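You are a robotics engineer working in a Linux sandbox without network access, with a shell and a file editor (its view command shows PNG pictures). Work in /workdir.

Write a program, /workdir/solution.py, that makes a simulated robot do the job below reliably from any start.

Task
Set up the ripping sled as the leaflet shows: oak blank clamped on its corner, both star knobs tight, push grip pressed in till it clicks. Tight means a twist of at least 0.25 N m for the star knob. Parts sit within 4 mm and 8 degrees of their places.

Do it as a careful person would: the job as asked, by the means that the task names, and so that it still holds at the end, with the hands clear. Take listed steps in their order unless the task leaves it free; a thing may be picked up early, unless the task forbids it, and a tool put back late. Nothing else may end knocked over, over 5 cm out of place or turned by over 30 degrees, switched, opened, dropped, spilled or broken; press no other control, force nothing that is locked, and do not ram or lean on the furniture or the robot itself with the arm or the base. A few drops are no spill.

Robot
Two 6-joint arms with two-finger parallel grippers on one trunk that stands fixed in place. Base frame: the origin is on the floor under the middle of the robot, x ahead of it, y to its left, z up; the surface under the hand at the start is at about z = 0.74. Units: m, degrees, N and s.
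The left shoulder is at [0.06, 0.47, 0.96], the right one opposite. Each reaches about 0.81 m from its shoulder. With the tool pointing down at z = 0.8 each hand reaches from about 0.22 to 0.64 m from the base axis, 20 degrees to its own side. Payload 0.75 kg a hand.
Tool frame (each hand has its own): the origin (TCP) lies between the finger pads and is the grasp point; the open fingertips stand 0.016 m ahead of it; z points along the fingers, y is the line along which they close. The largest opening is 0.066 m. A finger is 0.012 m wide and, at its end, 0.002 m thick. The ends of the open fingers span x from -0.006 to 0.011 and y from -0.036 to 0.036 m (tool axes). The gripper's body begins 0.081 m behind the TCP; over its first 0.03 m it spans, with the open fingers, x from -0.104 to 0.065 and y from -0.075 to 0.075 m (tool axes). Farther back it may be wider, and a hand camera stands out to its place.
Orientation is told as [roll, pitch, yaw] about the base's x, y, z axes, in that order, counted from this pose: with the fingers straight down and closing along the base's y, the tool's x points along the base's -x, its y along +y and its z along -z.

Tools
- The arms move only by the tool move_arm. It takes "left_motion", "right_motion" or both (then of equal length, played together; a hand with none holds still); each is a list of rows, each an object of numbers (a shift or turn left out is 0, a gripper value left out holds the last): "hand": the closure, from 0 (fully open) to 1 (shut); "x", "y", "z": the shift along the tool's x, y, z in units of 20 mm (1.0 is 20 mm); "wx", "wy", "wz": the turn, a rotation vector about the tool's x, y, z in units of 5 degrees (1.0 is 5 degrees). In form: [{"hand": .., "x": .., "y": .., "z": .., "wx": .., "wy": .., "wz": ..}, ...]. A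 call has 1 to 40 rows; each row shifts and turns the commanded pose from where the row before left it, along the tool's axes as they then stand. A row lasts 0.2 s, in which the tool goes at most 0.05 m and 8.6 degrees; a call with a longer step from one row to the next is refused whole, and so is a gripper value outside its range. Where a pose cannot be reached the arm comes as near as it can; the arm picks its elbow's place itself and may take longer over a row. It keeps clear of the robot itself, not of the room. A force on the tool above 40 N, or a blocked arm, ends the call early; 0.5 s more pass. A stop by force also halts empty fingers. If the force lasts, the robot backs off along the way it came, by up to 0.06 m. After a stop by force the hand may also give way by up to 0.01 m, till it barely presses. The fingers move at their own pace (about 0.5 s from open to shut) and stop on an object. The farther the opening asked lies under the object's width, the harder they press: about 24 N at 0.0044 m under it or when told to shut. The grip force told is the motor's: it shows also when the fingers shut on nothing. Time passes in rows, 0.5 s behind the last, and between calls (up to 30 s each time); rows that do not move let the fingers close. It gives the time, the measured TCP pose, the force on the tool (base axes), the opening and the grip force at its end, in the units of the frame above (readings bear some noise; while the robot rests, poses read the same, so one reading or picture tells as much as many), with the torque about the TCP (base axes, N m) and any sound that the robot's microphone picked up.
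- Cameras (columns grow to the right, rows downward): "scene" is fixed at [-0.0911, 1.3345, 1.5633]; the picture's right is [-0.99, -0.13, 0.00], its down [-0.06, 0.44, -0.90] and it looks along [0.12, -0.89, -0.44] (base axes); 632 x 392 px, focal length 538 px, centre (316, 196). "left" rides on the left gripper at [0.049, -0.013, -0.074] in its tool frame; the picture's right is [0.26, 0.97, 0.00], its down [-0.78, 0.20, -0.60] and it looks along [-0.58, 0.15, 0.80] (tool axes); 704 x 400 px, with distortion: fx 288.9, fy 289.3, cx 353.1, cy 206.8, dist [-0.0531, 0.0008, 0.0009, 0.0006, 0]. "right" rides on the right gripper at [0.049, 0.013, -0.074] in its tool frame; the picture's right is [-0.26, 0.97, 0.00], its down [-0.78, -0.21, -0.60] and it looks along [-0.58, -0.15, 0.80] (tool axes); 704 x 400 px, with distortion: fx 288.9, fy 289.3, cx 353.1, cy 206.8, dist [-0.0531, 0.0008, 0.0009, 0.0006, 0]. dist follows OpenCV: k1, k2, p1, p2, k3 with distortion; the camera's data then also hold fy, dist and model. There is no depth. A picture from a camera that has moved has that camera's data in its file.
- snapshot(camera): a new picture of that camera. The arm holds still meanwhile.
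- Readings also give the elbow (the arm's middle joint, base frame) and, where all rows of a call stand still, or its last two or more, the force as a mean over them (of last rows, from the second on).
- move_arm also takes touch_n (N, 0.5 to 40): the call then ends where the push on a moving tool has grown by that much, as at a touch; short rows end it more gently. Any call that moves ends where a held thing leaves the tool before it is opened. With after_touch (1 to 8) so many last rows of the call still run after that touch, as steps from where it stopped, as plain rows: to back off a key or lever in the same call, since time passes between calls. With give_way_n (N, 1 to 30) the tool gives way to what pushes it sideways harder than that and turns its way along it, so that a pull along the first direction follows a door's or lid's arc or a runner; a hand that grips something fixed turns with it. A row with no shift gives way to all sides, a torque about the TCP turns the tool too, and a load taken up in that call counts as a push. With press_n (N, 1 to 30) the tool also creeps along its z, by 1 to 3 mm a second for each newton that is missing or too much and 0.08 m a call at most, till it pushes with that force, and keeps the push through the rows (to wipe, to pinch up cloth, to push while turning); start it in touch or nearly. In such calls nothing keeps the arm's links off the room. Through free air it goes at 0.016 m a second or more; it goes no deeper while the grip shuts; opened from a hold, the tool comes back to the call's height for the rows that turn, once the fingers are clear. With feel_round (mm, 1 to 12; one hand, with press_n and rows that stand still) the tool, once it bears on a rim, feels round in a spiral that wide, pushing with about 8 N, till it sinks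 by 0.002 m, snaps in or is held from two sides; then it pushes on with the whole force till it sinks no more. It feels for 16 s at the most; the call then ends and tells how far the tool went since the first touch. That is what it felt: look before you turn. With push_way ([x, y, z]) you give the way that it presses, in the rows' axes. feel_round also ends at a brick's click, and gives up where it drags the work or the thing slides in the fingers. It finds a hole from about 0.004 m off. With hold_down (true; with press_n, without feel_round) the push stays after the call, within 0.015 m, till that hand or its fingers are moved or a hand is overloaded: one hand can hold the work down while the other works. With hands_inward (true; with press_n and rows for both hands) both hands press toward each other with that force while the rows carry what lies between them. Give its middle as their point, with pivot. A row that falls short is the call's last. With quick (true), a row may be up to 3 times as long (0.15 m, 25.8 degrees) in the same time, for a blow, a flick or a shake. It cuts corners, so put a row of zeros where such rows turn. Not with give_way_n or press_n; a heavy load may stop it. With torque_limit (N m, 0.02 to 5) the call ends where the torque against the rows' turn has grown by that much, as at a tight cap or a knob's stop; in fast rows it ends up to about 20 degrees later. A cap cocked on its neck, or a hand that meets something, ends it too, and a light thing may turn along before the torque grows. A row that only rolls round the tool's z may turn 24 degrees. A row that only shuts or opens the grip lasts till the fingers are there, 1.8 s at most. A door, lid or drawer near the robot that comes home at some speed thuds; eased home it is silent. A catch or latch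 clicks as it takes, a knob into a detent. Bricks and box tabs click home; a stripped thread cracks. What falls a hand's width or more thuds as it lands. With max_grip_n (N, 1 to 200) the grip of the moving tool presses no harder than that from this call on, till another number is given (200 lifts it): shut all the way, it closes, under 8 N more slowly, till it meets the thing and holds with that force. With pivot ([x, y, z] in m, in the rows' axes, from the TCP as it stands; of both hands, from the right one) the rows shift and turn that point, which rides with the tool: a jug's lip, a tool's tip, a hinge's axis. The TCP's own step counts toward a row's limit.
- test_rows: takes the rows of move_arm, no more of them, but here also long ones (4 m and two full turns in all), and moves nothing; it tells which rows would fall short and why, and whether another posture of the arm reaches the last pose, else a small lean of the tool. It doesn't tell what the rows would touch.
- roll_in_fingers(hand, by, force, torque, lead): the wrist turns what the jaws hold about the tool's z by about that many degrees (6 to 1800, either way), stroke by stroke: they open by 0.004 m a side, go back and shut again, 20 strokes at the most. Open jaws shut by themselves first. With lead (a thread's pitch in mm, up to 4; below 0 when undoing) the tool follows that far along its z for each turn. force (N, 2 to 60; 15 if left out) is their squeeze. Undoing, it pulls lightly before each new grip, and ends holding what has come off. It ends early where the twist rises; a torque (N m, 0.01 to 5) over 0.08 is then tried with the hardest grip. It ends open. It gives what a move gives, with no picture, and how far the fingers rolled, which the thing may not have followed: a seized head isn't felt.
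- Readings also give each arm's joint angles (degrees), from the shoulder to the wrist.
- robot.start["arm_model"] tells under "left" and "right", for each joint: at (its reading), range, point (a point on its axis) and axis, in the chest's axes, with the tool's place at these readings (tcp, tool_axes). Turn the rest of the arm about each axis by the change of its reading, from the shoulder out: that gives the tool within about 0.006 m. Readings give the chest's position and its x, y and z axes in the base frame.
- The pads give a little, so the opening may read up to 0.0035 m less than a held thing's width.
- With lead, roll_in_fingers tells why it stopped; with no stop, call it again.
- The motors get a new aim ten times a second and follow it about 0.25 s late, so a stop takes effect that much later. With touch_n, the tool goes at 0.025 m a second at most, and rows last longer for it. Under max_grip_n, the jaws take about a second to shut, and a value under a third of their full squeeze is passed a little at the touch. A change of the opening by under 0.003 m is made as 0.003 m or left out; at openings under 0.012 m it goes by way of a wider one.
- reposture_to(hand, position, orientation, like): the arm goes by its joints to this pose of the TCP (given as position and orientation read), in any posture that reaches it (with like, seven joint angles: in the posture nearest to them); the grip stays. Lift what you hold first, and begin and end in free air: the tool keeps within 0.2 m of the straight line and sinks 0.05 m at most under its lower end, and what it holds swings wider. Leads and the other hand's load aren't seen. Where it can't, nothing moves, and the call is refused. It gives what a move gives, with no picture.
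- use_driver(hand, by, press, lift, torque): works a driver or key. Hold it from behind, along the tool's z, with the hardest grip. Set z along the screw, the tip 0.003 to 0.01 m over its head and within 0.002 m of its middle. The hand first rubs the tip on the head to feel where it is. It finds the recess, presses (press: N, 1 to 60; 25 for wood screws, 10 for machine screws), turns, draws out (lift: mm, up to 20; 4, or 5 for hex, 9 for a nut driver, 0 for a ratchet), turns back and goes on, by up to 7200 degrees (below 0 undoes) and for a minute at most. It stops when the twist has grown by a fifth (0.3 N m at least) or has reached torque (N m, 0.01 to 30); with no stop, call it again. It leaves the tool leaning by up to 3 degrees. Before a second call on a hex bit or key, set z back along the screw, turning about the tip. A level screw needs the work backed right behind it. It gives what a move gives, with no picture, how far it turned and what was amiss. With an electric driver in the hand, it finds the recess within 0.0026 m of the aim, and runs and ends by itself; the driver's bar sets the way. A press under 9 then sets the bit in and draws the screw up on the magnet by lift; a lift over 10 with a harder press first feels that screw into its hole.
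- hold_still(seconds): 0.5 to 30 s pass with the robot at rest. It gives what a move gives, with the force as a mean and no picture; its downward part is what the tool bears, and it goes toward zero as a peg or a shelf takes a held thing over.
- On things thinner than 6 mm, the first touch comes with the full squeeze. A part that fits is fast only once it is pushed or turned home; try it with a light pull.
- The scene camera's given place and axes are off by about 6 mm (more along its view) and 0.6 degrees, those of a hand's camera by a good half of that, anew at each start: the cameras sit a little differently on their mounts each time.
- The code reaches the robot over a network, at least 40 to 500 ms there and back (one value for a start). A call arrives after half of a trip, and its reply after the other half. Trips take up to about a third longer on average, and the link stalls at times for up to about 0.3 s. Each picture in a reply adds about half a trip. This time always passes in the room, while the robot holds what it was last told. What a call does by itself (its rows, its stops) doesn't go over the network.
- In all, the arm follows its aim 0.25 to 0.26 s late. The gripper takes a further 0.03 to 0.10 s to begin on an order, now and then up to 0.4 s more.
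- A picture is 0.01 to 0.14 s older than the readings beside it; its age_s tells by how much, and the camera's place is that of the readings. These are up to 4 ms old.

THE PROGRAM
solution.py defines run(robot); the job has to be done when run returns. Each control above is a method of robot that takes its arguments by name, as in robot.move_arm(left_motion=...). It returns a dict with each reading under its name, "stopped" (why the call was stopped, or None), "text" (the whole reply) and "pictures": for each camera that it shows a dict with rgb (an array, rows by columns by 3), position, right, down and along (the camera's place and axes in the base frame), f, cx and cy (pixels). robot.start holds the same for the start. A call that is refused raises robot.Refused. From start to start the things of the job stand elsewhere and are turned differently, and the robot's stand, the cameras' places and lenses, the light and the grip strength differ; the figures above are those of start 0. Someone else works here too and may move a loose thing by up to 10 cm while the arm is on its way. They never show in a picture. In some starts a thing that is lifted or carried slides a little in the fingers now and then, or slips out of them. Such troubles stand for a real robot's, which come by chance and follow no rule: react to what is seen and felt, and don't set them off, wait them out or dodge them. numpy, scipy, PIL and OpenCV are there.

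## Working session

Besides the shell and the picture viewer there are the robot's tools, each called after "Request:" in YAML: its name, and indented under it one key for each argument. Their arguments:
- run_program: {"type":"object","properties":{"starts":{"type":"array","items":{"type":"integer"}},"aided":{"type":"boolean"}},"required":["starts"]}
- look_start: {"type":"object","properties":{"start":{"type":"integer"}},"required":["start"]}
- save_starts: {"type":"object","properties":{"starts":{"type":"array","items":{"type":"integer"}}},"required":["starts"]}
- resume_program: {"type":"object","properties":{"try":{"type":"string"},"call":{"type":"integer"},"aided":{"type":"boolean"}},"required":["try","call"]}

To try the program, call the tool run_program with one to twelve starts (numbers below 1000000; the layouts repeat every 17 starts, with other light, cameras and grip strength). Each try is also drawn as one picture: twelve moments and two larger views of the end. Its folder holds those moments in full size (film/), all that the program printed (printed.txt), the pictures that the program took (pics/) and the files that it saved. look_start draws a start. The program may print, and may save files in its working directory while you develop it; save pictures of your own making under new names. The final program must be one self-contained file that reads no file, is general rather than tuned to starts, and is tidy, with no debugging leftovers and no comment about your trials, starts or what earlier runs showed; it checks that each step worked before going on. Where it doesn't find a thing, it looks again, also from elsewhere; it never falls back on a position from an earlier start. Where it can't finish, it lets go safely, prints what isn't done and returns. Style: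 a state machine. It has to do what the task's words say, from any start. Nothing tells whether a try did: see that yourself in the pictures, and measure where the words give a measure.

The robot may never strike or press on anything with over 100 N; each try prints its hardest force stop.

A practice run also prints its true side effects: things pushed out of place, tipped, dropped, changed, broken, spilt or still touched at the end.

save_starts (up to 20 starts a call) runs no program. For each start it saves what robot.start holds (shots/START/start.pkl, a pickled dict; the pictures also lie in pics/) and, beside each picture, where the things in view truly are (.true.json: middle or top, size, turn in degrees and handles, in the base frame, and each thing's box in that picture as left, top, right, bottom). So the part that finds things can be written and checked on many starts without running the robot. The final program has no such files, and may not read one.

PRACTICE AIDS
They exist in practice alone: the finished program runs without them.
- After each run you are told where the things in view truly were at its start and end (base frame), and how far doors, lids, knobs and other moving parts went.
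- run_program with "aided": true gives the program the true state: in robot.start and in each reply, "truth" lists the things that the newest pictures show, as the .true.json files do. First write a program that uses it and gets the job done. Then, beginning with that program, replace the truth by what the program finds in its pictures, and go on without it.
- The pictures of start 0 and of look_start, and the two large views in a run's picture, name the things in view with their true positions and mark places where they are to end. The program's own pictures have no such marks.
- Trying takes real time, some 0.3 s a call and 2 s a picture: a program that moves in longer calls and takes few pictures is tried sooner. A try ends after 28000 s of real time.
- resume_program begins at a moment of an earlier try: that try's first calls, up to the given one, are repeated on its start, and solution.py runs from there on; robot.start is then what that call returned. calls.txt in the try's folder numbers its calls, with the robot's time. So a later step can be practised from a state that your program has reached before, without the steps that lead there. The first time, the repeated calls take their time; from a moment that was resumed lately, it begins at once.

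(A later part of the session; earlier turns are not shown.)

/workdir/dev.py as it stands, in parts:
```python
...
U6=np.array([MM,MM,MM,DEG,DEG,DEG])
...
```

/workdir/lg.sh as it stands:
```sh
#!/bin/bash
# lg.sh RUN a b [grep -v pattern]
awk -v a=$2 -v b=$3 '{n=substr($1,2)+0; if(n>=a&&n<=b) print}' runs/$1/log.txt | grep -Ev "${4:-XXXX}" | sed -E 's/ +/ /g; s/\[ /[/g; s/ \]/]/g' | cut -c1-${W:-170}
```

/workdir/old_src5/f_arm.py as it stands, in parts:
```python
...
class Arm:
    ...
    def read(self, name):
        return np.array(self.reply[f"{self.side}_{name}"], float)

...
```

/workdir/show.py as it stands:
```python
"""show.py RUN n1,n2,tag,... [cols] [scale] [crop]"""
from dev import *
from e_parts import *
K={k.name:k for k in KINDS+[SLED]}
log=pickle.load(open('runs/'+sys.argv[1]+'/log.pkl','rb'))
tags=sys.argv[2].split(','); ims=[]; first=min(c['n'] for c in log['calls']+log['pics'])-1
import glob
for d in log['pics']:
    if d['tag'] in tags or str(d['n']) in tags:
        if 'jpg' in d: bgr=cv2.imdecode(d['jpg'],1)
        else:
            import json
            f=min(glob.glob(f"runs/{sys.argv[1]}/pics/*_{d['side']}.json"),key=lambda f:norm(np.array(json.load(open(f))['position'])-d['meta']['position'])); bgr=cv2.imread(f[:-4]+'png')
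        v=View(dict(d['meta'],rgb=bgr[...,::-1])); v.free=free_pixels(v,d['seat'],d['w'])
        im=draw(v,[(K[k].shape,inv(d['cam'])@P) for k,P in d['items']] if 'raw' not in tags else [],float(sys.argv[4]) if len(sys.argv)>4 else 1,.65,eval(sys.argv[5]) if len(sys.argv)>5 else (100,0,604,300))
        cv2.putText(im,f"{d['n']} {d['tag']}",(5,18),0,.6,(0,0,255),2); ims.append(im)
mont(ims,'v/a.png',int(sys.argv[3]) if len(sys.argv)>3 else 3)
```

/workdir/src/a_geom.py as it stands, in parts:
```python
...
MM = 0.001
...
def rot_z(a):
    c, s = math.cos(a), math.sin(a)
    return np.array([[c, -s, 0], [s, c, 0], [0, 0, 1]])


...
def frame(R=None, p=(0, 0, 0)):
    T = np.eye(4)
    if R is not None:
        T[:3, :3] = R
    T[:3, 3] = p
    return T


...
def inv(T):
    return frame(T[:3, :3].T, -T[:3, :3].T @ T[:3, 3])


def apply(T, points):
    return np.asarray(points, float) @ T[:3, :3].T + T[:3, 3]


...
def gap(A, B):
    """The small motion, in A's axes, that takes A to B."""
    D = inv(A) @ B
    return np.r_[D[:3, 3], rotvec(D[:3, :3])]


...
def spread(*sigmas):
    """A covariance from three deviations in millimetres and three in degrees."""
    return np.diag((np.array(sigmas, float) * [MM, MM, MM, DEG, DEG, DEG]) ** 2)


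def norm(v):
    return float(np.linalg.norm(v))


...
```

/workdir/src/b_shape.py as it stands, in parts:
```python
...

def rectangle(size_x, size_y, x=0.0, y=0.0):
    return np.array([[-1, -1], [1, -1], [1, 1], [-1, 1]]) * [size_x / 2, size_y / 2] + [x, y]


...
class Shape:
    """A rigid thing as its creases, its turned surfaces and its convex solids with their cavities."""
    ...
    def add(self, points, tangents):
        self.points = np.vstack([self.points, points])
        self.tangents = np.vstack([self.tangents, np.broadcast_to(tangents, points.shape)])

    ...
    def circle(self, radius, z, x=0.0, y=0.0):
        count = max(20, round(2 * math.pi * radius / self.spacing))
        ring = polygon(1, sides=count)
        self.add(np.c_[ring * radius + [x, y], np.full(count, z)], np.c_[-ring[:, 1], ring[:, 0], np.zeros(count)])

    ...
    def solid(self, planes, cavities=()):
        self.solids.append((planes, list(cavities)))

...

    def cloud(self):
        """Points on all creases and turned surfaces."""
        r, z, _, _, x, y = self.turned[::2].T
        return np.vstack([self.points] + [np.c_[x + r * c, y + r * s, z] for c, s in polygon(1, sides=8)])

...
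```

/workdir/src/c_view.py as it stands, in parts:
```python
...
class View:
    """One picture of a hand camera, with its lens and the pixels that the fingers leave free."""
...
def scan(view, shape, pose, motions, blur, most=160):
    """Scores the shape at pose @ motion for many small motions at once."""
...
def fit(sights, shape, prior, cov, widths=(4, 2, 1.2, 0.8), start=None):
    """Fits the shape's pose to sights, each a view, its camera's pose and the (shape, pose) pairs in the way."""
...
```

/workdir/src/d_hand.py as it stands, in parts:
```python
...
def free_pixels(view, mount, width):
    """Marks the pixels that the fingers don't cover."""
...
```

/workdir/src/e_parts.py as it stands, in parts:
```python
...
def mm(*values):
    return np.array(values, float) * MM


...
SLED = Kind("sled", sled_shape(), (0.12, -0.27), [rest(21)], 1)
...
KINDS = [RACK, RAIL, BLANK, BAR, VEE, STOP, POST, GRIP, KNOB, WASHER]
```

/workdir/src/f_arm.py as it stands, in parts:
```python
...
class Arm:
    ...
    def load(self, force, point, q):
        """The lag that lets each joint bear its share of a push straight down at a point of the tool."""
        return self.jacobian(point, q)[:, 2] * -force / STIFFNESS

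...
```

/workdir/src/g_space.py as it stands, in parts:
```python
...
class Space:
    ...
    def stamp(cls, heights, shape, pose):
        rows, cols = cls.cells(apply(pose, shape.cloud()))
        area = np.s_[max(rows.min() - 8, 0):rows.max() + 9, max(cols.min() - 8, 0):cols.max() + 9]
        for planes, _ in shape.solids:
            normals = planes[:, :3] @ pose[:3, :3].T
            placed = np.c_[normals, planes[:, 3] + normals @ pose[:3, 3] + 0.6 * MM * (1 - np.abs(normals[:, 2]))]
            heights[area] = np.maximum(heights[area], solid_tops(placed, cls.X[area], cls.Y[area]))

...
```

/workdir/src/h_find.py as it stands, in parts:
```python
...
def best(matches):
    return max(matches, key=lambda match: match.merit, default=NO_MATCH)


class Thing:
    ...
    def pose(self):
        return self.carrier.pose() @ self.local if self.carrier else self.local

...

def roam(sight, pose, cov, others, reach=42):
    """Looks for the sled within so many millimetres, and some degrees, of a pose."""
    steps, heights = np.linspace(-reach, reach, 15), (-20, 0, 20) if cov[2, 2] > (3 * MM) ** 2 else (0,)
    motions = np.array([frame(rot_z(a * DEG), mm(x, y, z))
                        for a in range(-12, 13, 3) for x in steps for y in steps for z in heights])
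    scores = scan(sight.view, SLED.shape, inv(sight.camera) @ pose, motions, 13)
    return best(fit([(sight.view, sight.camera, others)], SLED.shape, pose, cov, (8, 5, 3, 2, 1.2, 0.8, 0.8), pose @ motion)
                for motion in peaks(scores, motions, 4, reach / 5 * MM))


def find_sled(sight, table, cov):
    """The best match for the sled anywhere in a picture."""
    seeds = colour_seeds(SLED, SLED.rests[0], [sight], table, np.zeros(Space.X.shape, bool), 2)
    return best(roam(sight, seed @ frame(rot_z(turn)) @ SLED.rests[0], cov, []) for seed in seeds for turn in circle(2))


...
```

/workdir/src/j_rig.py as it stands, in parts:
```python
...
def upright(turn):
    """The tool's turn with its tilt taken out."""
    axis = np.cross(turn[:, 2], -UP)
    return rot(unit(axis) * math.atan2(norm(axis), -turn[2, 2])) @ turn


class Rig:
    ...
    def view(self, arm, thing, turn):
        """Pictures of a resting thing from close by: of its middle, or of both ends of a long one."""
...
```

```bash
cd /workdir; ./lg.sh 020_start9 872 935 "XXXX" | head -70; ./py show.py 020_start9 497,540,889,893,897,901,905,909,913,917,921,922,923 3
```

```text
[873] grip 37.80 of 38.50 tool moved [0.6 0.2 -1. -0.4 0. -0.2]
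[875] orbit 2.80 [-0.4 0.1 -0.6] [-0. 1.9 0.5 0.1 0.3 1.] twist 0.18 False
[876] orbit 3.70 [0.2 0.1 -0.7] [0. 1.8 0.4 -0. 0.3 0.6] twist 0.12 False
[877] orbit 3.20 [-0.2 0.2 -0.5] [0. 1.7 0.5 0. 0.2 0.9] twist 0.22 False
[878] orbit 3.30 [-0.1 0.1 -0.4] [-0.1 1.6 0.5 0.2 0.2 0.9] twist 0.32 False
[879] orbit 2.90 [0.1 0.1 -0.3] [-0.1 1.6 0.5 0.3 0.1 1.3] twist 0.50 False
[880] orbit 2.60 [-0.1 0.1 -0.1] [-0.1 1.6 0.4 0.3 0.1 1.7] twist 0.50 False
[881] orbit 2.79 [-0.1 0.1 0.] [-0.1 1.6 0.5 0.3 -0. 1.4] twist 0.63 False
[882] orbit 2.60 [-0.1 0.1 0.] [-0.1 1.8 0.2 0.2 0.2 1.7] twist 0.60 False
[883] orbit 2.79 [-0.1 0.1 -0.1] [-0.1 1.7 0.3 0.3 0. 1.4] twist 0.65 False
[884] orbit 2.50 [-0.2 0.2 -0.1] [-0.2 1.7 0.3 0.3 0.1 1.7] twist 0.66 False
[885] orbit 2.50 [-0.4 0.1 0.] [-0.2 1.8 0.2 0.2 0.1 1.8] twist 0.70 False
[890] sled 0.82 144 [-0.5 -1.3 0.4 0. 0. -0.5]
[890] knob 0.78 203 [-0.4 -0. -3.]
[890] TICK t 1768
[890] DONE star knob
[890] CHOOSE t 1768
[890] PLAN star knob [632. -217.3 747.8] right tilt 24 > 24 pad [0. 0. 18.] cost 1.68 to [499.6 -5.8 826.3]
[890] FETCH t 1768
[893] locate star knob 0.70 202 [-0.6 1. -0.5 -0. 0. -0.1]
[896] askew 0.57 0.61 [-1.2 -0.2 0.8 -0.1 1.9 0.2]
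[896] locate star knob 0.61 423 [-1.2 -0.2 0.8 -0.1 1.9 0.2]
[899] settled [-0.3 -0.7 -0.3] opening 62.10
[900] grip 37.90 of 38.50 tool moved [-0.6 -0.7 -0.4 0.2 0.2 -0.4]
[901] CARRY t 1788
[903] behold star knob 0.64 200 [0.6 0.2 0.2 0.4 0.1 -0.3] [0.6, 0.58, 0.6, 0.58]
[903] roamed 0.67 -> 0.67 78 [0.2 -0.2 -0.1 -0.1 -0. -0.1]
[903] sled 0.67 78 [0.2 -0.2 -0.1 -0.1 -0. -0.1]
[903] INSERT t 1791
[905] behold star knob 0.64 200 [-0. 0. 0.1 -0.2 -0.3 -0.] [0.6, 0.6, 0.54, 0.58]
[905] sled 0.80 47 [0.1 0.2 0.1 0. -0. 0.1]
[908] lined up [-0.5 -0. 0.5]
[909] lower [1. -0. 7.9] [-0.2 0.7 0.3 0.3 -0.1 -0.4]
[911] lower [2.3 1.2 8.] [-0.1 1.5 0.4 -0.3 0.9 0.1]
[911] THREAD t 1807
[913] orbit 60.09 [1.4 -2.7 0.2] [0.4 1.5 -0.7 0.3 0.6 0.3] twist 0.03 False
[916] SCREW t 1817
[916] STROKE right 90.00 5.79 tilt 30.00
[919] roamed 0.24 -> 0.62 75 [-4.4 -5. -0.5 -0. 0. -0.1]
[919] sled 0.62 75 [-4.4 -5. -0.5 -0. 0. -0.1]
[923] knob 0.06 230 [1. 0.1 0.3]
[923] TROUBLE the star knob isn't to be seen on its stud
[923] RECOVER t 1829
[925] CHOOSE t 1832
[925] SCREW t 1832
[928] sled 0.75 63 [1.8 3.2 0.2 0. -0. 0.1]
[932] knob 0.09 238 [1.2 2.9 0.9]
[932] TROUBLE the star knob isn't to be seen on its stud
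[932] RECOVER t 1842
[935] CHOOSE t 1847
[935] SCREW t 1847
```

```bash
cd /workdir; ./py show.py 020_start9 497,540,903,905,919,923 3 1.2
```

```text
(no output)
```

View /workdir/v/a.png

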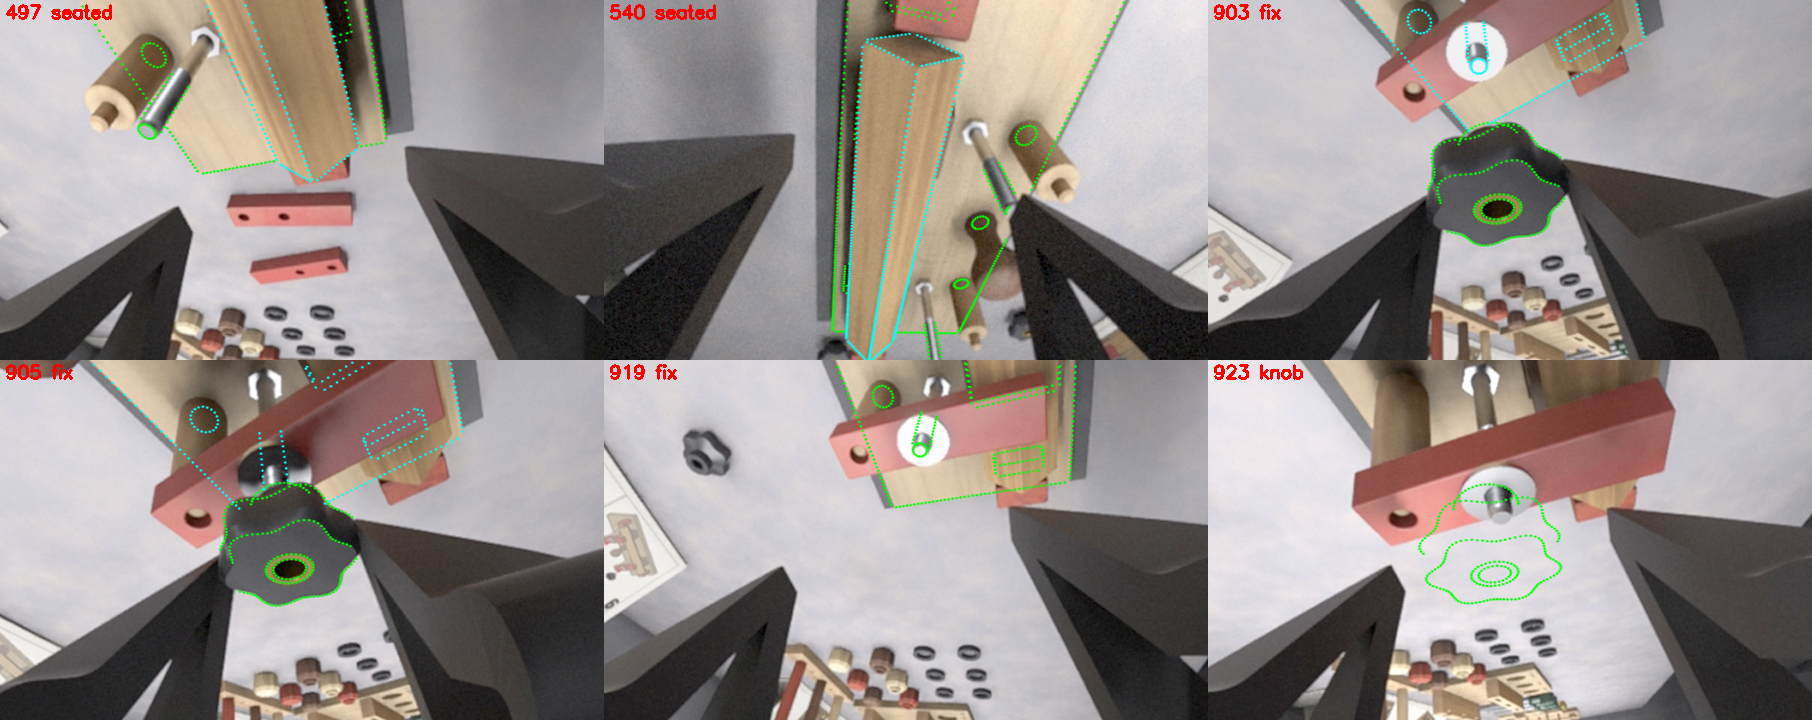

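```bash
cd /workdir; for r in 020_start2 020_start9; do grep -n -B7 -A8 "THREAD" runs/$r/log.txt | sed -E 's/ +/ /g; s/\[ /[/g; s/ \]/]/g' | grep -E "lined|lower|orbit|knob [0-9]|grip" | grep -v behold| cut -c1-130; done; grep -h "lower\|lined\|IN \[" runs/020_start2/log.txt | sed -E 's/ +/ /g; s/\[ /[/g; s/ \]/]/g' | cut -d']' -f1,2 | tr '\n' ';' | sed 's/lower//g' | cut -c1-3000
```

```text
412-[490] lined up [0.4 0.3 0.8]
413-[491] lower [-0.3 -0.6 6.7] [-0. 0.7 0.4 -0. -0.4 0.1]
414-[493] lower [-0.2 -0.6 6.6] [0. 1.2 0.6 -0. 0. 0.]
416-[495] orbit 59.92 [-0.5 -0.3 -0.2] [-0. 0.6 0.4 0.1 0.2 0.4] twist 0.07 False
420-[505] knob 0.67 193 [0.1 1. -1.]
421-[507] grip 36.70 of 38.50 tool moved [-0.1 -0. 0.4 0.3 -0.2 0.1]
422-[509] orbit 64.59 [0.5 0.6 -0.3] [0.1 0.8 0.1 -0. -0. 0.6] twist 0.08 False
423-[510] orbit 64.93 [0.6 -0. -0.] [-0.1 0.9 -0. -0.1 0.1 0.7] twist 0.09 False
522-[643] lined up [0.4 0.2 -0.1]
523-[644] lower [-0.6 -0.4 8.2] [-0.1 0.7 0.4 0.2 -0.4 -0.1]
524-[645] lower [0. 0.3 7.1] [-0.1 0.9 0.6 0.2 -0.4 -0.1]
525-[647] lower [0.1 0.3 7.1] [0. 1.3 0.6 0. 0.2 0.]
527-[649] orbit 59.75 [-0. -0.3 -0.1] [0.3 1.3 -0.3 -0.2 0.4 0.6] twist 0.05 False
531-[659] knob 0.68 203 [-0.6 0.3 -0.6]
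532-[662] grip 37.70 of 38.50 tool moved [-0.4 -0.1 0.7 0.4 -0.2 0.2]
533-[664] orbit 64.49 [0.2 0.8 -0.4] [0.1 0.8 0.2 -0.1 0.1 0.7] twist 0.07 False
534-[665] orbit 65.14 [0.8 0.2 -0.2] [-0. 0.7 0.4 0. -0.2 0.5] twist 0.05 False
569-[745] lined up [-0.2 0.3 1.]
570-[746] lower [-0.1 -0.7 6.2] [-0.2 0.6 0.4 -0. -0.4 -0.5]
571-[748] lower [0.1 -0.8 6.2] [0. 1.2 0.8 -0.1 -0.2 0.]
573-[750] orbit 59.67 [-1. -0.3 -0.3] [-0. -0.3 0.8 -0. -0.5 0.6] twist 0.07 False
577-[760] knob 0.61 193 [0.8 1.2 -1.]
578-[762] grip 36.80 of 38.50 tool moved [0. 0.3 1.6 0.3 0.3 0.1]
579-[764] orbit 64.72 [0.4 0.3 -0.4] [0.1 1. -0.2 0.1 0.3 0.4] twist 0.07 False
580-[765] orbit 64.77 [0.2 0.1 -0.4] [-0.2 1. -0.2 0.2 0.4 0.6] twist 0.12 False
681-[908] lined up [-0.5 -0. 0.5]
682-[909] lower [1. -0. 7.9] [-0.2 0.7 0.3 0.3 -0.1 -0.4]
683-[911] lower [2.3 1.2 8.] [-0.1 1.5 0.4 -0.3 0.9 0.1]
685-[913] orbit 60.09 [1.4 -2.7 0.2] [0.4 1.5 -0.7 0.3 0.6 0.3] twist 0.03 False
690-[923] knob 0.06 230 [1. 0.1 0.3]
[88] lined up [0.4 0.2 0.2;[89]  [-0.9 -0.5 5.7;[90]  [-0.8 -0.7 1.5;[91]  [-0.7 -0.5 -0.2;[92] IN [-0.7 -0.5 -0.3;[116] lined up [0.2 0.4 1.3;[117]  [-0.6 -0.6 3.7;[118]  [-0.3 -0.6 0.6;[119] IN [-0.1 -0.6 0.4;[148] lined up [0.2 -1.7 1.4;[149]  [0.1 0.6 11.3;[150]  [-0.1 0.8 5.4;[151]  [0.1 0.8 0.2;[152] IN [0.2 0.7 0.2;[185] lined up [-0. -0.7 -0.9;[186]  [1.3 1.4 14.3;[187]  [1.2 1.6 12.7;[188]  [0.1 1.4 6.2;[189]  [-0.1 1.4 0.3;[190] IN [-0.6 0.6 0.5;[214] lined up [-0. 0.4 0.4;[215]  [-0.1 -0.3 11.8;[217]  [0.2 -0.8 8.8;[218]  [0.1 -0.6 3.7;[219]  [0.5 -0.4 1.3;[221]  [0.7 -0.3 1.;[222] IN [0.6 -0.2 1.1;[252] lined up [0.1 0.4 1.3;[253]  [1.1 0.4 12.1;[255]  [-0.4 -0.2 6.8;[256]  [-0.5 -0.3 2.8;[257]  [-0.3 -0.3 -0.4;[258] IN [-0.3 -0.3 -0.2;[284] lined up [0.3 0.2 1.6;[285]  [-0.6 -0.1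 7.4;[286]  [-0.4 -0. 1.6;[287]  [-0.3 -0. -0.6;[288] IN [-0.3 -0.1 -0.5;[315] lined up [0.5 -0.5 -0.5;[316]  [0.2 2. 30.5;[317]  [-0.1 2.1 25.7;[318]  [-0.3 1.9 21.9;[319]  [-0.3 1.8 16.2;[320]  [-0.3 1.9 11.6;[321]  [-0.4 2.1 7.3;[322]  [0.5 2.6 5.6;[323]  [2.5 2.4 3.4;[324]  [4.5 2.9 1.7;[325]  [6.1 3.1 0.2;[326] IN [7.2 3.7 -0.7;[357] lined up [-0.1 0.1 1.1;[358]  [-0. 0.9 20.4;[359]  [0.2 1.2 12.1;[360]  [0.2 1.1 5.5;[361]  [0. 1. 1.6;[362]  [0.2 0.8 -0.9;[363] IN [0.5 0.9 -0.9;[386]  [-0.4 0.7 0.;[388]  [-0.3 0.6 0.;[408] lined up [-0.3 0.1 1.5;[409]  [0. -0.8 22.6;[410]  [-0.2 -0.8 17.1;[411]  [-0. -0.6 11.2;[412]  [-0.1 -0.5 7.4;[413]  [-0.4 -0.5 2.;[414]  [-0.2 -0.7 -0.5;[415] IN [-0.1 -0.7 -0.4;[437] lined up [-0.4 -0.1 0.6;[438]  [0.1 -0.1 6.8;[439]  [-0.1 -0.3 2.8;[440] IN [-0.2 -0.4 2.5;[464] lined up [-0.3 0.2 0.1;[465]  [-0.7 -0.6 6.6;[466]  [-0.3 -0.3 2.1;[467] IN [-0.1 -0.4 2.;[490] lined up [0.4 0.3 0.8;[491]  [-0.3 -0.6 6.7;[493]  [-0.2 -0.6 6.6;[643] lined up [0.4 0.2 -0.1;[644]  [-0.6 -0.4 8.2;[645]  [0. 0.3 7.1;[647]  [0.1 0.3 7.1;
```

```bash
cd /workdir; cp -r src old_src6; python - <<'E'
import re
p='src/b_shape.py'; s=open(p).read()
s=s.replace('''    def cloud(self):
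''','''    def join(self, other, pose, every):
        """Takes in another shape with one in so many of its points; a turned one has to stand upright."""
        self.add(apply(pose, other.points[::every]), other.tangents[::every] @ pose[:3, :3].T)
        self.turned = np.vstack([self.turned, other.turned[::every] + [0, pose[2, 3], 0, 0, *pose[:2, 3]]])
        for planes, cavities in other.solids:
            self.solid(moved_planes(planes, pose), [moved_planes(cavity, pose) for cavity in cavities])

    def cloud(self):
''')
s=s.replace('''def rectangle(''','''def moved_planes(planes, pose):
    normals = planes[:, :3] @ pose[:3, :3].T
    return np.c_[normals, planes[:, 3] + normals @ pose[:3, 3]]


def rectangle(''')
open(p,'w').write(s)
p='src/g_space.py'; s=open(p).read()
s=s.replace('''            normals = planes[:, :3] @ pose[:3, :3].T
            placed = np.c_[normals, planes[:, 3] + normals @ pose[:3, 3] + 0.6 * MM * (1 - np.abs(normals[:, 2]))]
''','''            placed = moved_planes(planes, pose)
            placed[:, 3] += 0.6 * MM * (1 - np.abs(placed[:, 2]))
''')
open(p,'w').write(s)
p='src/h_find.py'; s=open(p).read()
s=s.replace('def roam(sight, pose, cov, others, reach=42):','def roam(sight, shape, pose, cov, others, reach=42):')
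s=s.replace('scan(sight.view, SLED.shape, inv(sight.camera) @ pose, motions, 13)','scan(sight.view, shape, inv(sight.camera) @ pose, motions, 13)')
s=s.replace('others)], SLED.shape, pose, cov, (8, 5','others)], shape, pose, cov, (8, 5')
s=s.replace('''    return best(roam(sight, seed @ frame(rot_z(turn)) @ SLED.rests[0], cov, []) for seed in seeds for turn in circle(2))''','''    return best(roam(sight, shape, seed @ frame(rot_z(turn)) @ SLED.rests[0], cov, []) for seed in seeds for turn in circle(2))''')
s=s.replace('def find_sled(sight, table, cov):','def find_sled(sight, shape, table, cov):')
open(p,'w').write(s)
E
cat dev.py | head -40; cat > t11.py <<'E'
from dev import *
from h_find import *
K={k.name:k for k in KINDS+[SLED]}
class S: pass
def sight_of(d):
    s=S(); s.view=View(dict(d['meta'],rgb=cv2.imdecode(d['jpg'],1)[...,::-1])); s.view.free=free_pixels(s.view,d['seat'],d['w']); s.camera=d['cam']; return s
SE={'vee block':[(-32,70,7),(-32,-70,7)],'end stop':[(-32,129,12),(-32,-129,12)],'push grip':[(38,0,26)],'heel post':[(44,70,24),(44,-70,24)],'blank':[(-32,0,29)]}
if __name__=='__main__':
  log=pickle.load(open('runs/'+sys.argv[1]+'/log.pkl','rb'))
  for d in log['pics']:
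    if not int(sys.argv[2])<=d['n']<=int(sys.argv[3]) or d['tag'] not in ('fix','behold','seated'): continue
    s=sight_of(d); P=d['things'][0][1]; A=Shape(); A.join(SLED.shape,np.eye(4),1); oth=[]; allo=[]
    for k,T in d['things'][1:]:
        m=apply(inv(P)@T,K[k].middle); allo.append((K[k].shape,T))
        if any(norm(m-mm(*c))<3.5*MM for c in SE.get(k,[])): A.join(K[k].shape,inv(P)@T,3)
        else: oth.append((K[k].shape,T))
    cov=4*spread(.9,.9,.5,.12,.12,.3)
    a=fit([(s.view,s.camera,allo)],SLED.shape,P,cov,(5,3,2,1.2,.8,.8)); b=fit([(s.view,s.camera,oth)],A,P,cov,(5,3,2,1.2,.8,.8)); c=roam(s,A,P,cov+spread(5,5,0,0,0,3),oth,21)
    f=lambda m:f"{m.score:.2f} {m.count:3d} {(gap(P,m.pose)/U6)[[0,1,2,5]]}"
    print(d['n'],d['tag'][:4],f(a),'|',f(b),'|',f(c))
E
./py t11.py 020_start9 330 560 | sed -E 's/ +/ /g; s/\[ /[/g; s/ \]/]/g'; echo;  ./py t11.py 020_start2 305 345 | sed -E 's/ +/ /g; s/\[ /[/g; s/ \]/]/g'; echo; ./py t11.py 020_start9 600 925 | sed -E 's/ +/ /g; s/\[ /[/g; s/ \]/]/g'
```

```text
import sys,pickle,time
sys.path.insert(0,'/workdir/src')
from d_hand import *
from mont import mont
np.set_printoptions(precision=2,suppress=True,linewidth=200)
U6=np.array([MM,MM,MM,DEG,DEG,DEG])
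def given(pic):
    R=np.array([pic['right'],pic['down'],pic['along']]).T; u,_,v=np.linalg.svd(R); return frame(u@v,pic['position'])
def readpose(d,h):
    return frame(Rotation.from_euler('xyz',d[h+'_orientation'],degrees=True).as_matrix()@np.diag([-1.,1,-1]),d[h+'_position'])
def draw(view,items,scale=2,gam=0.7,crop=None,mask=False):
    im=(255*(view.rgb[...,::-1]/255.)**gam).astype(np.uint8)
    if mask: im[view.free==0]=im[view.free==0]//2+np.array([60,0,0],np.uint8)
    im=cv2.resize(im,None,fx=scale,fy=scale,interpolation=cv2.INTER_CUBIC)
    for k,(sh,T) in enumerate(items):
        P,_=sh.outlines(inv(T)[:3,3]); C=apply(T,P); uv=view.pixels(C); ok=view.shows(uv)&(C[:,2]>0.02)
        for j,(s2,T2) in enumerate(items):
            if j!=k: Ti=inv(T2); ok[ok]&=~s2.hides(apply(Ti,C[ok]),Ti[:3,3])
        for u in uv[ok]: cv2.circle(im,tuple(np.rint(((u+.5)*scale-.5)*16).astype(int).tolist()),10,[(0,255,0),(255,255,0),(0,255,255),(255,0,255)][k%4],-1,cv2.LINE_AA,4)
    if crop is not None:
        x0,y0,x1,y1=crop; im=im[max(0,int(y0*scale)):int(y1*scale),max(0,int(x0*scale)):int(x1*scale)]
    return im
def ortho(view,cam,x0,x1,y0,y1,z,res):
    X,Y=np.meshgrid(np.arange(x1,x0,-res),np.arange(y1,y0,-res),indexing='ij'); C=apply(inv(cam),np.stack([X,Y,X*0+z],-1)); uv=view.pixels(C)
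    ok=view.shows(uv)&(C[...,2]>.02)&(np.hypot(C[...,0],C[...,1])<1.8*C[...,2])
    return cv2.remap(view.rgb,uv.astype(np.float32),None,cv2.INTER_CUBIC)*ok[...,None],ok
def views_of(D):
    out=[]
    for d in D['views']:
        v=View(d['pic']); v.free=free_pixels(v,d['seat'],d['w']); out.append((v,d['cam']))
    return out
333 seat 0.90 231 [0.6 -0.2 -0.7 0.] | 0.73 439 [0.6 -0.4 -0.5 0.1] | 0.74 439 [0.6 -0.4 -0.5 0.1]
349 fix 0.57 26 [-0.4 0.5 0.2 0.2] | 0.64 45 [-0.2 0.1 -1.2 0.1] | 0.61 47 [-4.2 -1.2 0.1 0.]
351 beho 0.55 45 [-2.3 1.2 0.1 0.] | 0.47 66 [-2.3 -3.2 0.5 -0.6] | 0.37 86 [15.4 4.8 -1.6 1.1]
364 beho 0.30 37 [-0.7 1.6 -1. 0.1] | 0.37 116 [3.5 -0.1 0.4 -0.4] | 0.54 91 [4. -4.7 -0.7 -0.3]
371 seat 0.70 120 [2.9 -5.1 -0.2 -0.1] | 0.41 240 [1.9 -2.5 0.2 -0.6] | 0.66 235 [3.1 -5.2 -0. 0.]
386 fix 0.60 26 [1. 0.6 0.2 0.2] | 0.66 46 [1.2 0.2 -0.8 0.2] | 0.59 50 [-3. -0.8 0. 0.2]
388 fix 0.59 48 [-1.7 -1.2 -0.1 -0.1] | 0.38 112 [0.3 2.5 0.1 -0.5] | 0.52 125 [4. 3.3 0.3 -0.1]
408 beho 0.55 27 [-0.9 -2. -0.3 -0.2] | 0.29 88 [0.1 2.5 -0.1 -0.4] | 0.33 125 [6. 5.6 0.6 -1.7]
412 fix 0.57 43 [1.1 0.1 0.2 0.1] | 0.58 62 [0.9 3.2 1.2 0.1] | 0.61 97 [-13.5 4.1 -0.5 -0.1]
414 fix 0.80 28 [-1.9 1.4 0.1 0.3] | 0.57 66 [-2.1 1.7 0.9 0.2] | 0.59 65 [-2. 1.9 0.6 0.2]
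416 beho 0.45 48 [-2. 2.2 1.3 0.3] | 0.39 74 [-2. 2. 1.4 0.1] | 0.36 72 [13.6 3.5 -0.7 -0.5]
437 beho 0.48 52 [1.1 1. 0.7 -0.1] | 0.41 133 [1.1 -0.8 0.9 -0.3] | 0.61 211 [21.8 3.6 -0.1 -1.]
446 seat 0.27 203 [3.2 1.6 0.2 -0.1] | 0.32 463 [2.3 1.6 -0.6 0.5] | 0.74 528 [21.5 2.5 -0.2 0.2]
474 fix 0.61 31 [0. 0.9 0.1 0.1] | 0.58 59 [0.1 -0.4 -0.5 0.3] | 0.50 61 [-3.7 -1.8 -0.2 0.3]
476 fix 0.65 48 [-0.4 -0.4 0.3 0.] | 0.56 68 [-0.3 -0.3 0.1 0.1] | 0.54 69 [-4.4 0.1 0.4 -3.1]
490 beho 0.81 26 [-0.4 -0.9 -0.3 0.1] | 0.45 110 [-0.6 -0.4 0.4 -0.] | 0.50 99 [5.1 -1.6 -0.5 0.7]
497 seat 0.73 124 [-0.6 -0.6 -0.1 0.2] | 0.68 223 [-0.4 -0.6 0.1 0.3] | 0.68 222 [-0.4 -0.6 0. 0.3]
517 fix 0.76 39 [0.9 0.6 0. -0.1] | 0.72 59 [1.2 -0.6 -1.2 -0.3] | 0.52 60 [-17. 1. 0.1 -0.2]
519 fix 0.68 37 [-0.8 -0.3 0.2 -0.3] | 0.66 67 [-0.8 -0.2 0.1 -0.3] | 0.65 73 [-0.4 -2.1 -1.5 -0.2]
533 beho 0.74 15 [-0.2 0.1 -0. -0.3] | 0.56 87 [0.1 -1.5 -0.7 0.1] | 0.53 80 [0.1 -1.5 -0.7 -0.]
540 seat 0.83 225 [0.7 -0. 1.5 -0.] | 0.64 502 [0.7 -0.5 1.6 -0.1] | 0.65 502 [0.7 -0.5 1.6 -0.1]
557 fix 0.66 42 [-0.2 -0.1 -0. 0.4] | 0.62 76 [-0.3 -0.4 0.4 0.4] | 0.62 77 [-4.1 -1.8 2.1 0.2]
559 fix 0.68 48 [-2.1 -1.5 -0.4 -0.2] | 0.64 68 [-2.2 -1.7 -0.2 -0.3] | 0.40 74 [3.1 7. 1.7 -1.6]

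306 fix 0.63 45 [-0.3 0.1 -0.1 -0.] | 0.64 65 [-0.4 -0.3 -0.1 -0.3] | 0.55 96 [-19.2 -1.7 2.7 -0.1]
308 fix 0.63 50 [-1.9 0. 0.4 0.1] | 0.57 77 [-2.1 -2.1 1.2 -0.2] | 0.46 96 [-2. 3.5 0.4 0.6]
326 beho 0.66 38 [-1.9 0.9 0.2 0.1] | 0.57 125 [4. -1.1 0.4 -0.] | 0.62 128 [5.7 0.1 0. -0.5]
333 seat 0.90 122 [5.3 0. -0.2 -0.2] | 0.85 214 [5.3 0.1 -0.1 -0.2] | 0.85 214 [5.3 0.1 -0.2 -0.2]

611 beho 0.87 124 [-0.2 0.5 -0.5 0.] | 0.66 231 [-0.4 0.9 0.4 0.1] | 0.67 231 [-0.4 0.9 0.4 0.1]
616 seat 0.83 216 [0.8 0.6 -0. 0.1] | 0.66 489 [0.8 0.6 0.1 0.1] | 0.67 489 [0.8 0.6 0.1 0.1]
631 beho 0.85 114 [-1. 0.8 -0.1 -0.1] | 0.76 143 [-0.6 0.7 -0.4 -0.1] | 0.76 143 [-0.6 0.7 -0.3 -0.1]
653 fix 0.81 98 [-0.6 -0. -0.7 0.1] | 0.72 224 [-0.6 -0.1 -0.7 0.1] | 0.72 224 [-0.6 -0.1 -0.7 0.1]
655 fix 0.93 34 [-0. -0.8 0. -0.] | 0.69 165 [-0.2 0.6 0.1 0.] | 0.69 165 [-0.2 0.6 0.1 0.]
667 beho 0.67 60 [-0.2 0.6 -0.2 0.] | 0.59 183 [-0.2 0.9 0.4 0.] | 0.60 183 [-0.1 0.9 0.4 0.]
672 seat 0.83 138 [-0.1 0.6 -1. -0.1] | 0.74 247 [0. 0.5 -1. 0.] | 0.74 247 [0. 0.5 -1. 0.]
685 fix 0.83 176 [1.3 1.4 2.4 0.] | 0.72 374 [1.4 1.4 2.7 0.] | 0.71 378 [1.4 1.4 2.7 0.]
687 fix 0.85 144 [-1.4 -1.1 0.1 0.2] | 0.72 303 [-1.4 -1.1 0. 0.2] | 0.72 303 [-1.4 -1.1 0. 0.2]
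694 beho 0.82 168 [-0.2 -0.1 -0.1 -0.1] | 0.68 307 [-0.1 -0.1 -0.2 -0.1] | 0.69 307 [-0.1 -0.1 -0.2 -0.1]
699 seat 0.86 157 [-0.5 -0.5 -0.6 -0.] | 0.75 360 [-0.5 -0.5 -0.5 -0.1] | 0.75 360 [-0.5 -0.5 -0.5 -0.1]
712 fix 0.84 134 [0.4 -0.2 -0.3 -0.] | 0.77 207 [0.5 -0.1 -0.2 0.] | 0.77 207 [0.5 -0.1 -0.2 0.]
714 fix 0.83 86 [0.4 0.4 0.1 0.2] | 0.71 151 [0.4 0.1 0.8 0.3] | 0.71 151 [0.4 0.1 0.8 0.3]
720 beho 0.84 105 [-0.4 0.1 -0.3 -0.1] | 0.71 180 [-0.4 -0.1 0.2 -0.1] | 0.71 180 [-0.4 -0.1 0.3 -0.1]
725 seat 0.70 177 [0.1 -0.1 0.1 -0.2] | 0.66 316 [0.1 0. 0.3 -0.2] | 0.67 314 [0.1 0. 0.3 -0.2]
736 fix 0.87 91 [0.5 0.4 -0.4 0.1] | 0.73 189 [0.3 0.4 -0.5 0.2] | 0.73 189 [0.3 0.4 -0.5 0.2]
738 fix 0.82 54 [-0.2 -0. -0.1 -0.1] | 0.65 150 [-0.2 -0.1 -0.2 -0.1] | 0.65 150 [-0.2 -0.1 -0.2 -0.1]
756 fix 0.74 153 [-1.5 -0.4 0.2 -0.4] | 0.73 358 [-1.1 -0.4 -0.1 -0.1] | 0.73 358 [-1.1 -0.4 -0.1 -0.1]
903 fix 0.67 81 [0.2 -0.2 -0.1 -0.1] | 0.67 134 [0.3 -0.3 -0.1 -0.1] | 0.67 134 [0.3 -0.4 -0.1 -0.]
905 fix 0.80 47 [0.1 0.2 0.1 0.] | 0.71 113 [0.1 0.1 0.2 0.] | 0.71 113 [0.1 0.1 0.2 0.]
919 fix 0.39 55 [1.1 -4.2 -0.9 0.] | 0.69 141 [-3.4 -3.6 -1.6 0.5] | 0.68 140 [-3.4 -3.7 -1.5 0.5]
```

```bash
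cd /workdir; ./py show.py 020_start9 349,351,364,raw 3 1 "(0,0,704,400)"; cp v/a.png v/b.png; ./py show.py 020_start2 306,308,326,raw 3 1 "(0,0,704,400)"; python -c "
import cv2,numpy as np
a=cv2.imread('v/a.png');b=cv2.imread('v/b.png');cv2.imwrite('v/a.png',cv2.resize(np.vstack([b,a]),None,fx=.8,fy=.8,interpolation=cv2.INTER_AREA))"
```

```text
(no output)
```

View /workdir/v/a.png

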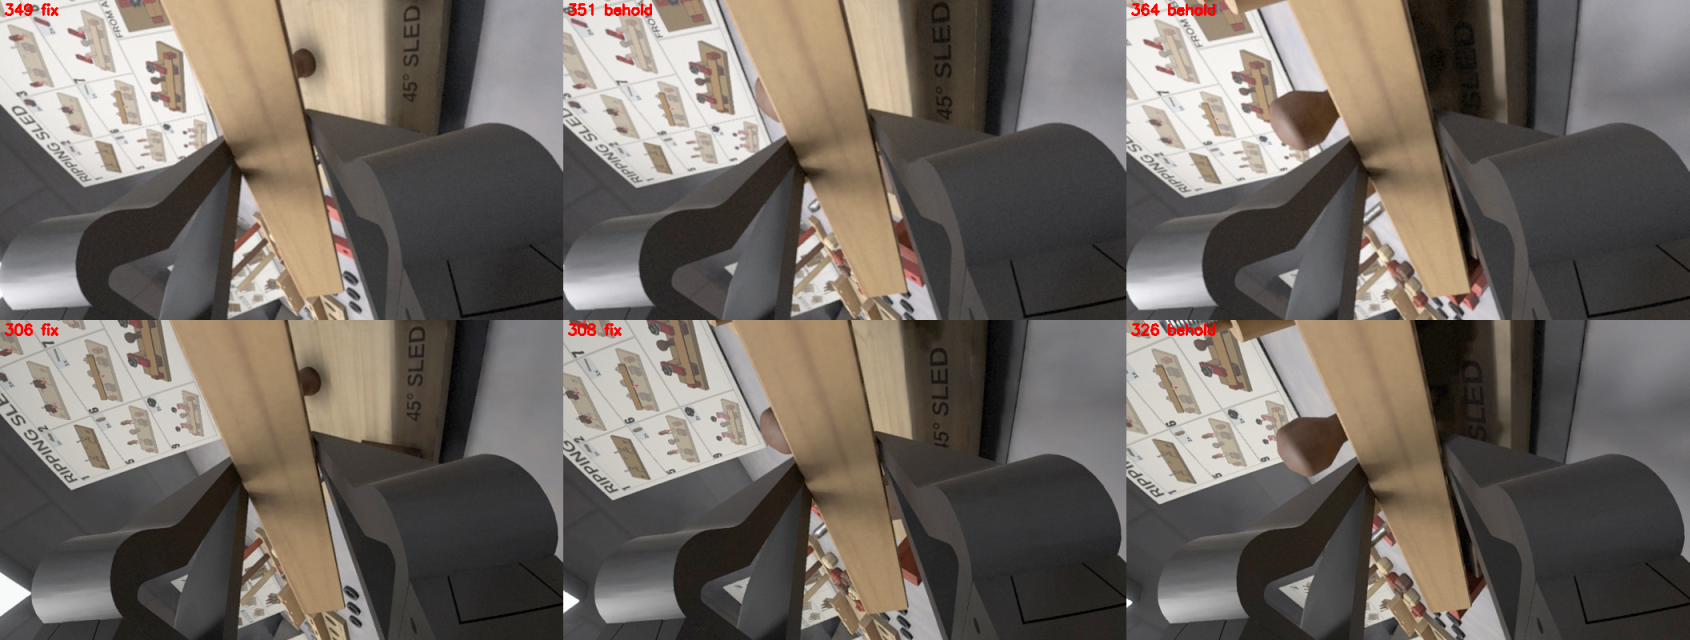

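```bash
cd /workdir; (./py t11.py 020_start9 60 330; ./py t11.py 020_start7 60 420;) | sed -E 's/ +/ /g; s/\[ /[/g; s/ \]/]/g' | grep -v seat | cut -d'|' -f1,2 | awk -F'|' '{split($1,a," "); print a[1],a[3],a[4],"|",$2}' | paste - - | cut -c1-150
```

```text
73 0.85 307 |  0.85 307 [-0.5 0.6 -0.5 -0.1] 	75 0.69 129 |  0.69 129 [-0.1 0.1 -0.1 -0.1] 
84 0.65 102 |  0.54 153 [-0.8 0.7 0.1 -0.] 	103 0.97 48 |  0.97 48 [-1. 1.2 0. 0.1] 
126 0.86 305 |  0.84 393 [-1.2 -0.3 -0.4 0.1] 	128 0.89 120 |  0.84 163 [0.2 -0.4 0. -0.] 
136 0.79 96 |  0.61 184 [-0.1 0.1 0.1 -0.5] 	157 0.88 134 |  0.80 241 [0.4 1.3 0.4 0.1] 
159 0.78 109 |  0.72 181 [0.1 0.3 0.7 0.] 	172 0.81 115 |  0.65 205 [-0.2 0.2 0.4 -0.] 
193 0.69 120 |  0.69 120 [-1.9 0.6 -0.5 -0.3] 	195 0.74 152 |  0.72 193 [-0.1 -0. -0.1 -0.1] 
207 0.71 139 |  0.69 227 [-0.1 0.1 -0.3 0.2] 	231 0.83 151 |  0.82 171 [0.9 -0.8 0.3 0.1] 
233 0.87 144 |  0.86 147 [0.2 -0.5 0.2 0.1] 	247 0.87 136 |  0.83 158 [0.3 0.1 -0.1 0.] 
280 0.91 209 |  0.79 262 [1.3 0.9 2.3 -0.1] 	282 0.84 195 |  0.71 250 [-0.9 -0.7 0.5 0.] 
291 0.87 155 |  0.67 244 [-0.3 -0.4 -0.2 0.1] 	315 0.84 182 |  0.75 294 [0. -0.3 0. 0.] 
317 0.83 148 |  0.72 201 [0.1 -0.5 0. 0.1] 	328 0.85 125 |  0.65 206 [0.3 0. -0.1 0.] 
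72 0.87 309 |  0.87 309 [-0.2 0.1 0.6 -0.] 	74 0.71 142 |  0.71 142 [-0.2 -0.3 0. 0.] 
84 0.73 107 |  0.69 174 [-0. 0.1 0.3 -0.] 	108 0.89 48 |  0.89 48 [0.3 -0.4 -0. -0.1] 
148 0.89 239 |  0.84 324 [0.2 -0.4 -0. -0.1] 	150 0.75 127 |  0.73 154 [0. 0.3 0.1 0.1] 
163 0.79 90 |  0.68 162 [0.2 -0.4 0.3 -0.2] 	167 0.62 139 |  0.65 156 [-0.2 -0.7 0.4 -0.3] 
169 0.92 87 |  0.77 134 [0.3 0.5 0.5 -0.] 	171 0.68 480 |  0.69 544 [0.6 0.7 0. 0.1] 
173 0.78 155 |  0.78 155 [0.3 0.6 0.1 0.] 	180 0.83 95 |  0.83 95 [0.1 0.9 0.2 0.1] 
202 0.80 159 |  0.77 202 [0.3 0.3 0.2 -0.] 	204 0.73 180 |  0.73 182 [-0.2 0.1 0.3 0.1] 
210 0.77 144 |  0.71 203 [-0. -0. 0.1 0.] 	229 0.84 117 |  0.76 209 [0.8 0.3 -0.4 0.] 
231 0.78 95 |  0.72 145 [0.4 -0.3 0.3 -0.] 	239 0.73 105 |  0.64 185 [0.2 0.1 0.2 0.2] 
256 0.93 44 |  0.79 109 [-0.5 -0.4 0.4 0.1] 	258 0.88 32 |  0.88 32 [0.2 -0.5 0.2 -0.1] 
267 0.86 55 |  0.71 111 [-0.2 -0.1 -0.2 0.1] 	290 0.84 124 |  0.77 212 [0.1 0. 0.1 0.2] 
292 0.67 89 |  0.65 153 [0.2 -0.2 0.1 -0.1] 	300 0.69 90 |  0.59 179 [0.2 -0.1 -0.1 -0.2] 
317 0.81 104 |  0.75 152 [0.1 0. 0.3 -0.1] 	319 0.85 108 |  0.80 127 [0.2 -0.3 0.1 -0.1] 
333 0.90 122 |  0.84 140 [0. 0.1 -0.1 0.] 	337 0.85 87 |  0.74 132 [0.1 0.1 0.1 -0.] 
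339 0.86 105 |  0.82 120 [-0.2 -0.3 0.1 -0.] 	353 0.88 108 |  0.80 137 [0.4 0.1 0.1 0.1] 
380 0.85 158 |  0.76 212 [0.2 0.3 0.1 0.1] 	382 0.85 110 |  0.68 164 [-0.4 -0.1 0.2 0.] 
394 0.79 87 |  0.64 167 [-0. 0. 0.2 -0.] 	412 0.83 96 |  0.71 187 [-0.2 -0.3 -0. 0.] 
414 0.80 86 |  0.73 134 [0.4 0.3 0.5 -0.] 	
```

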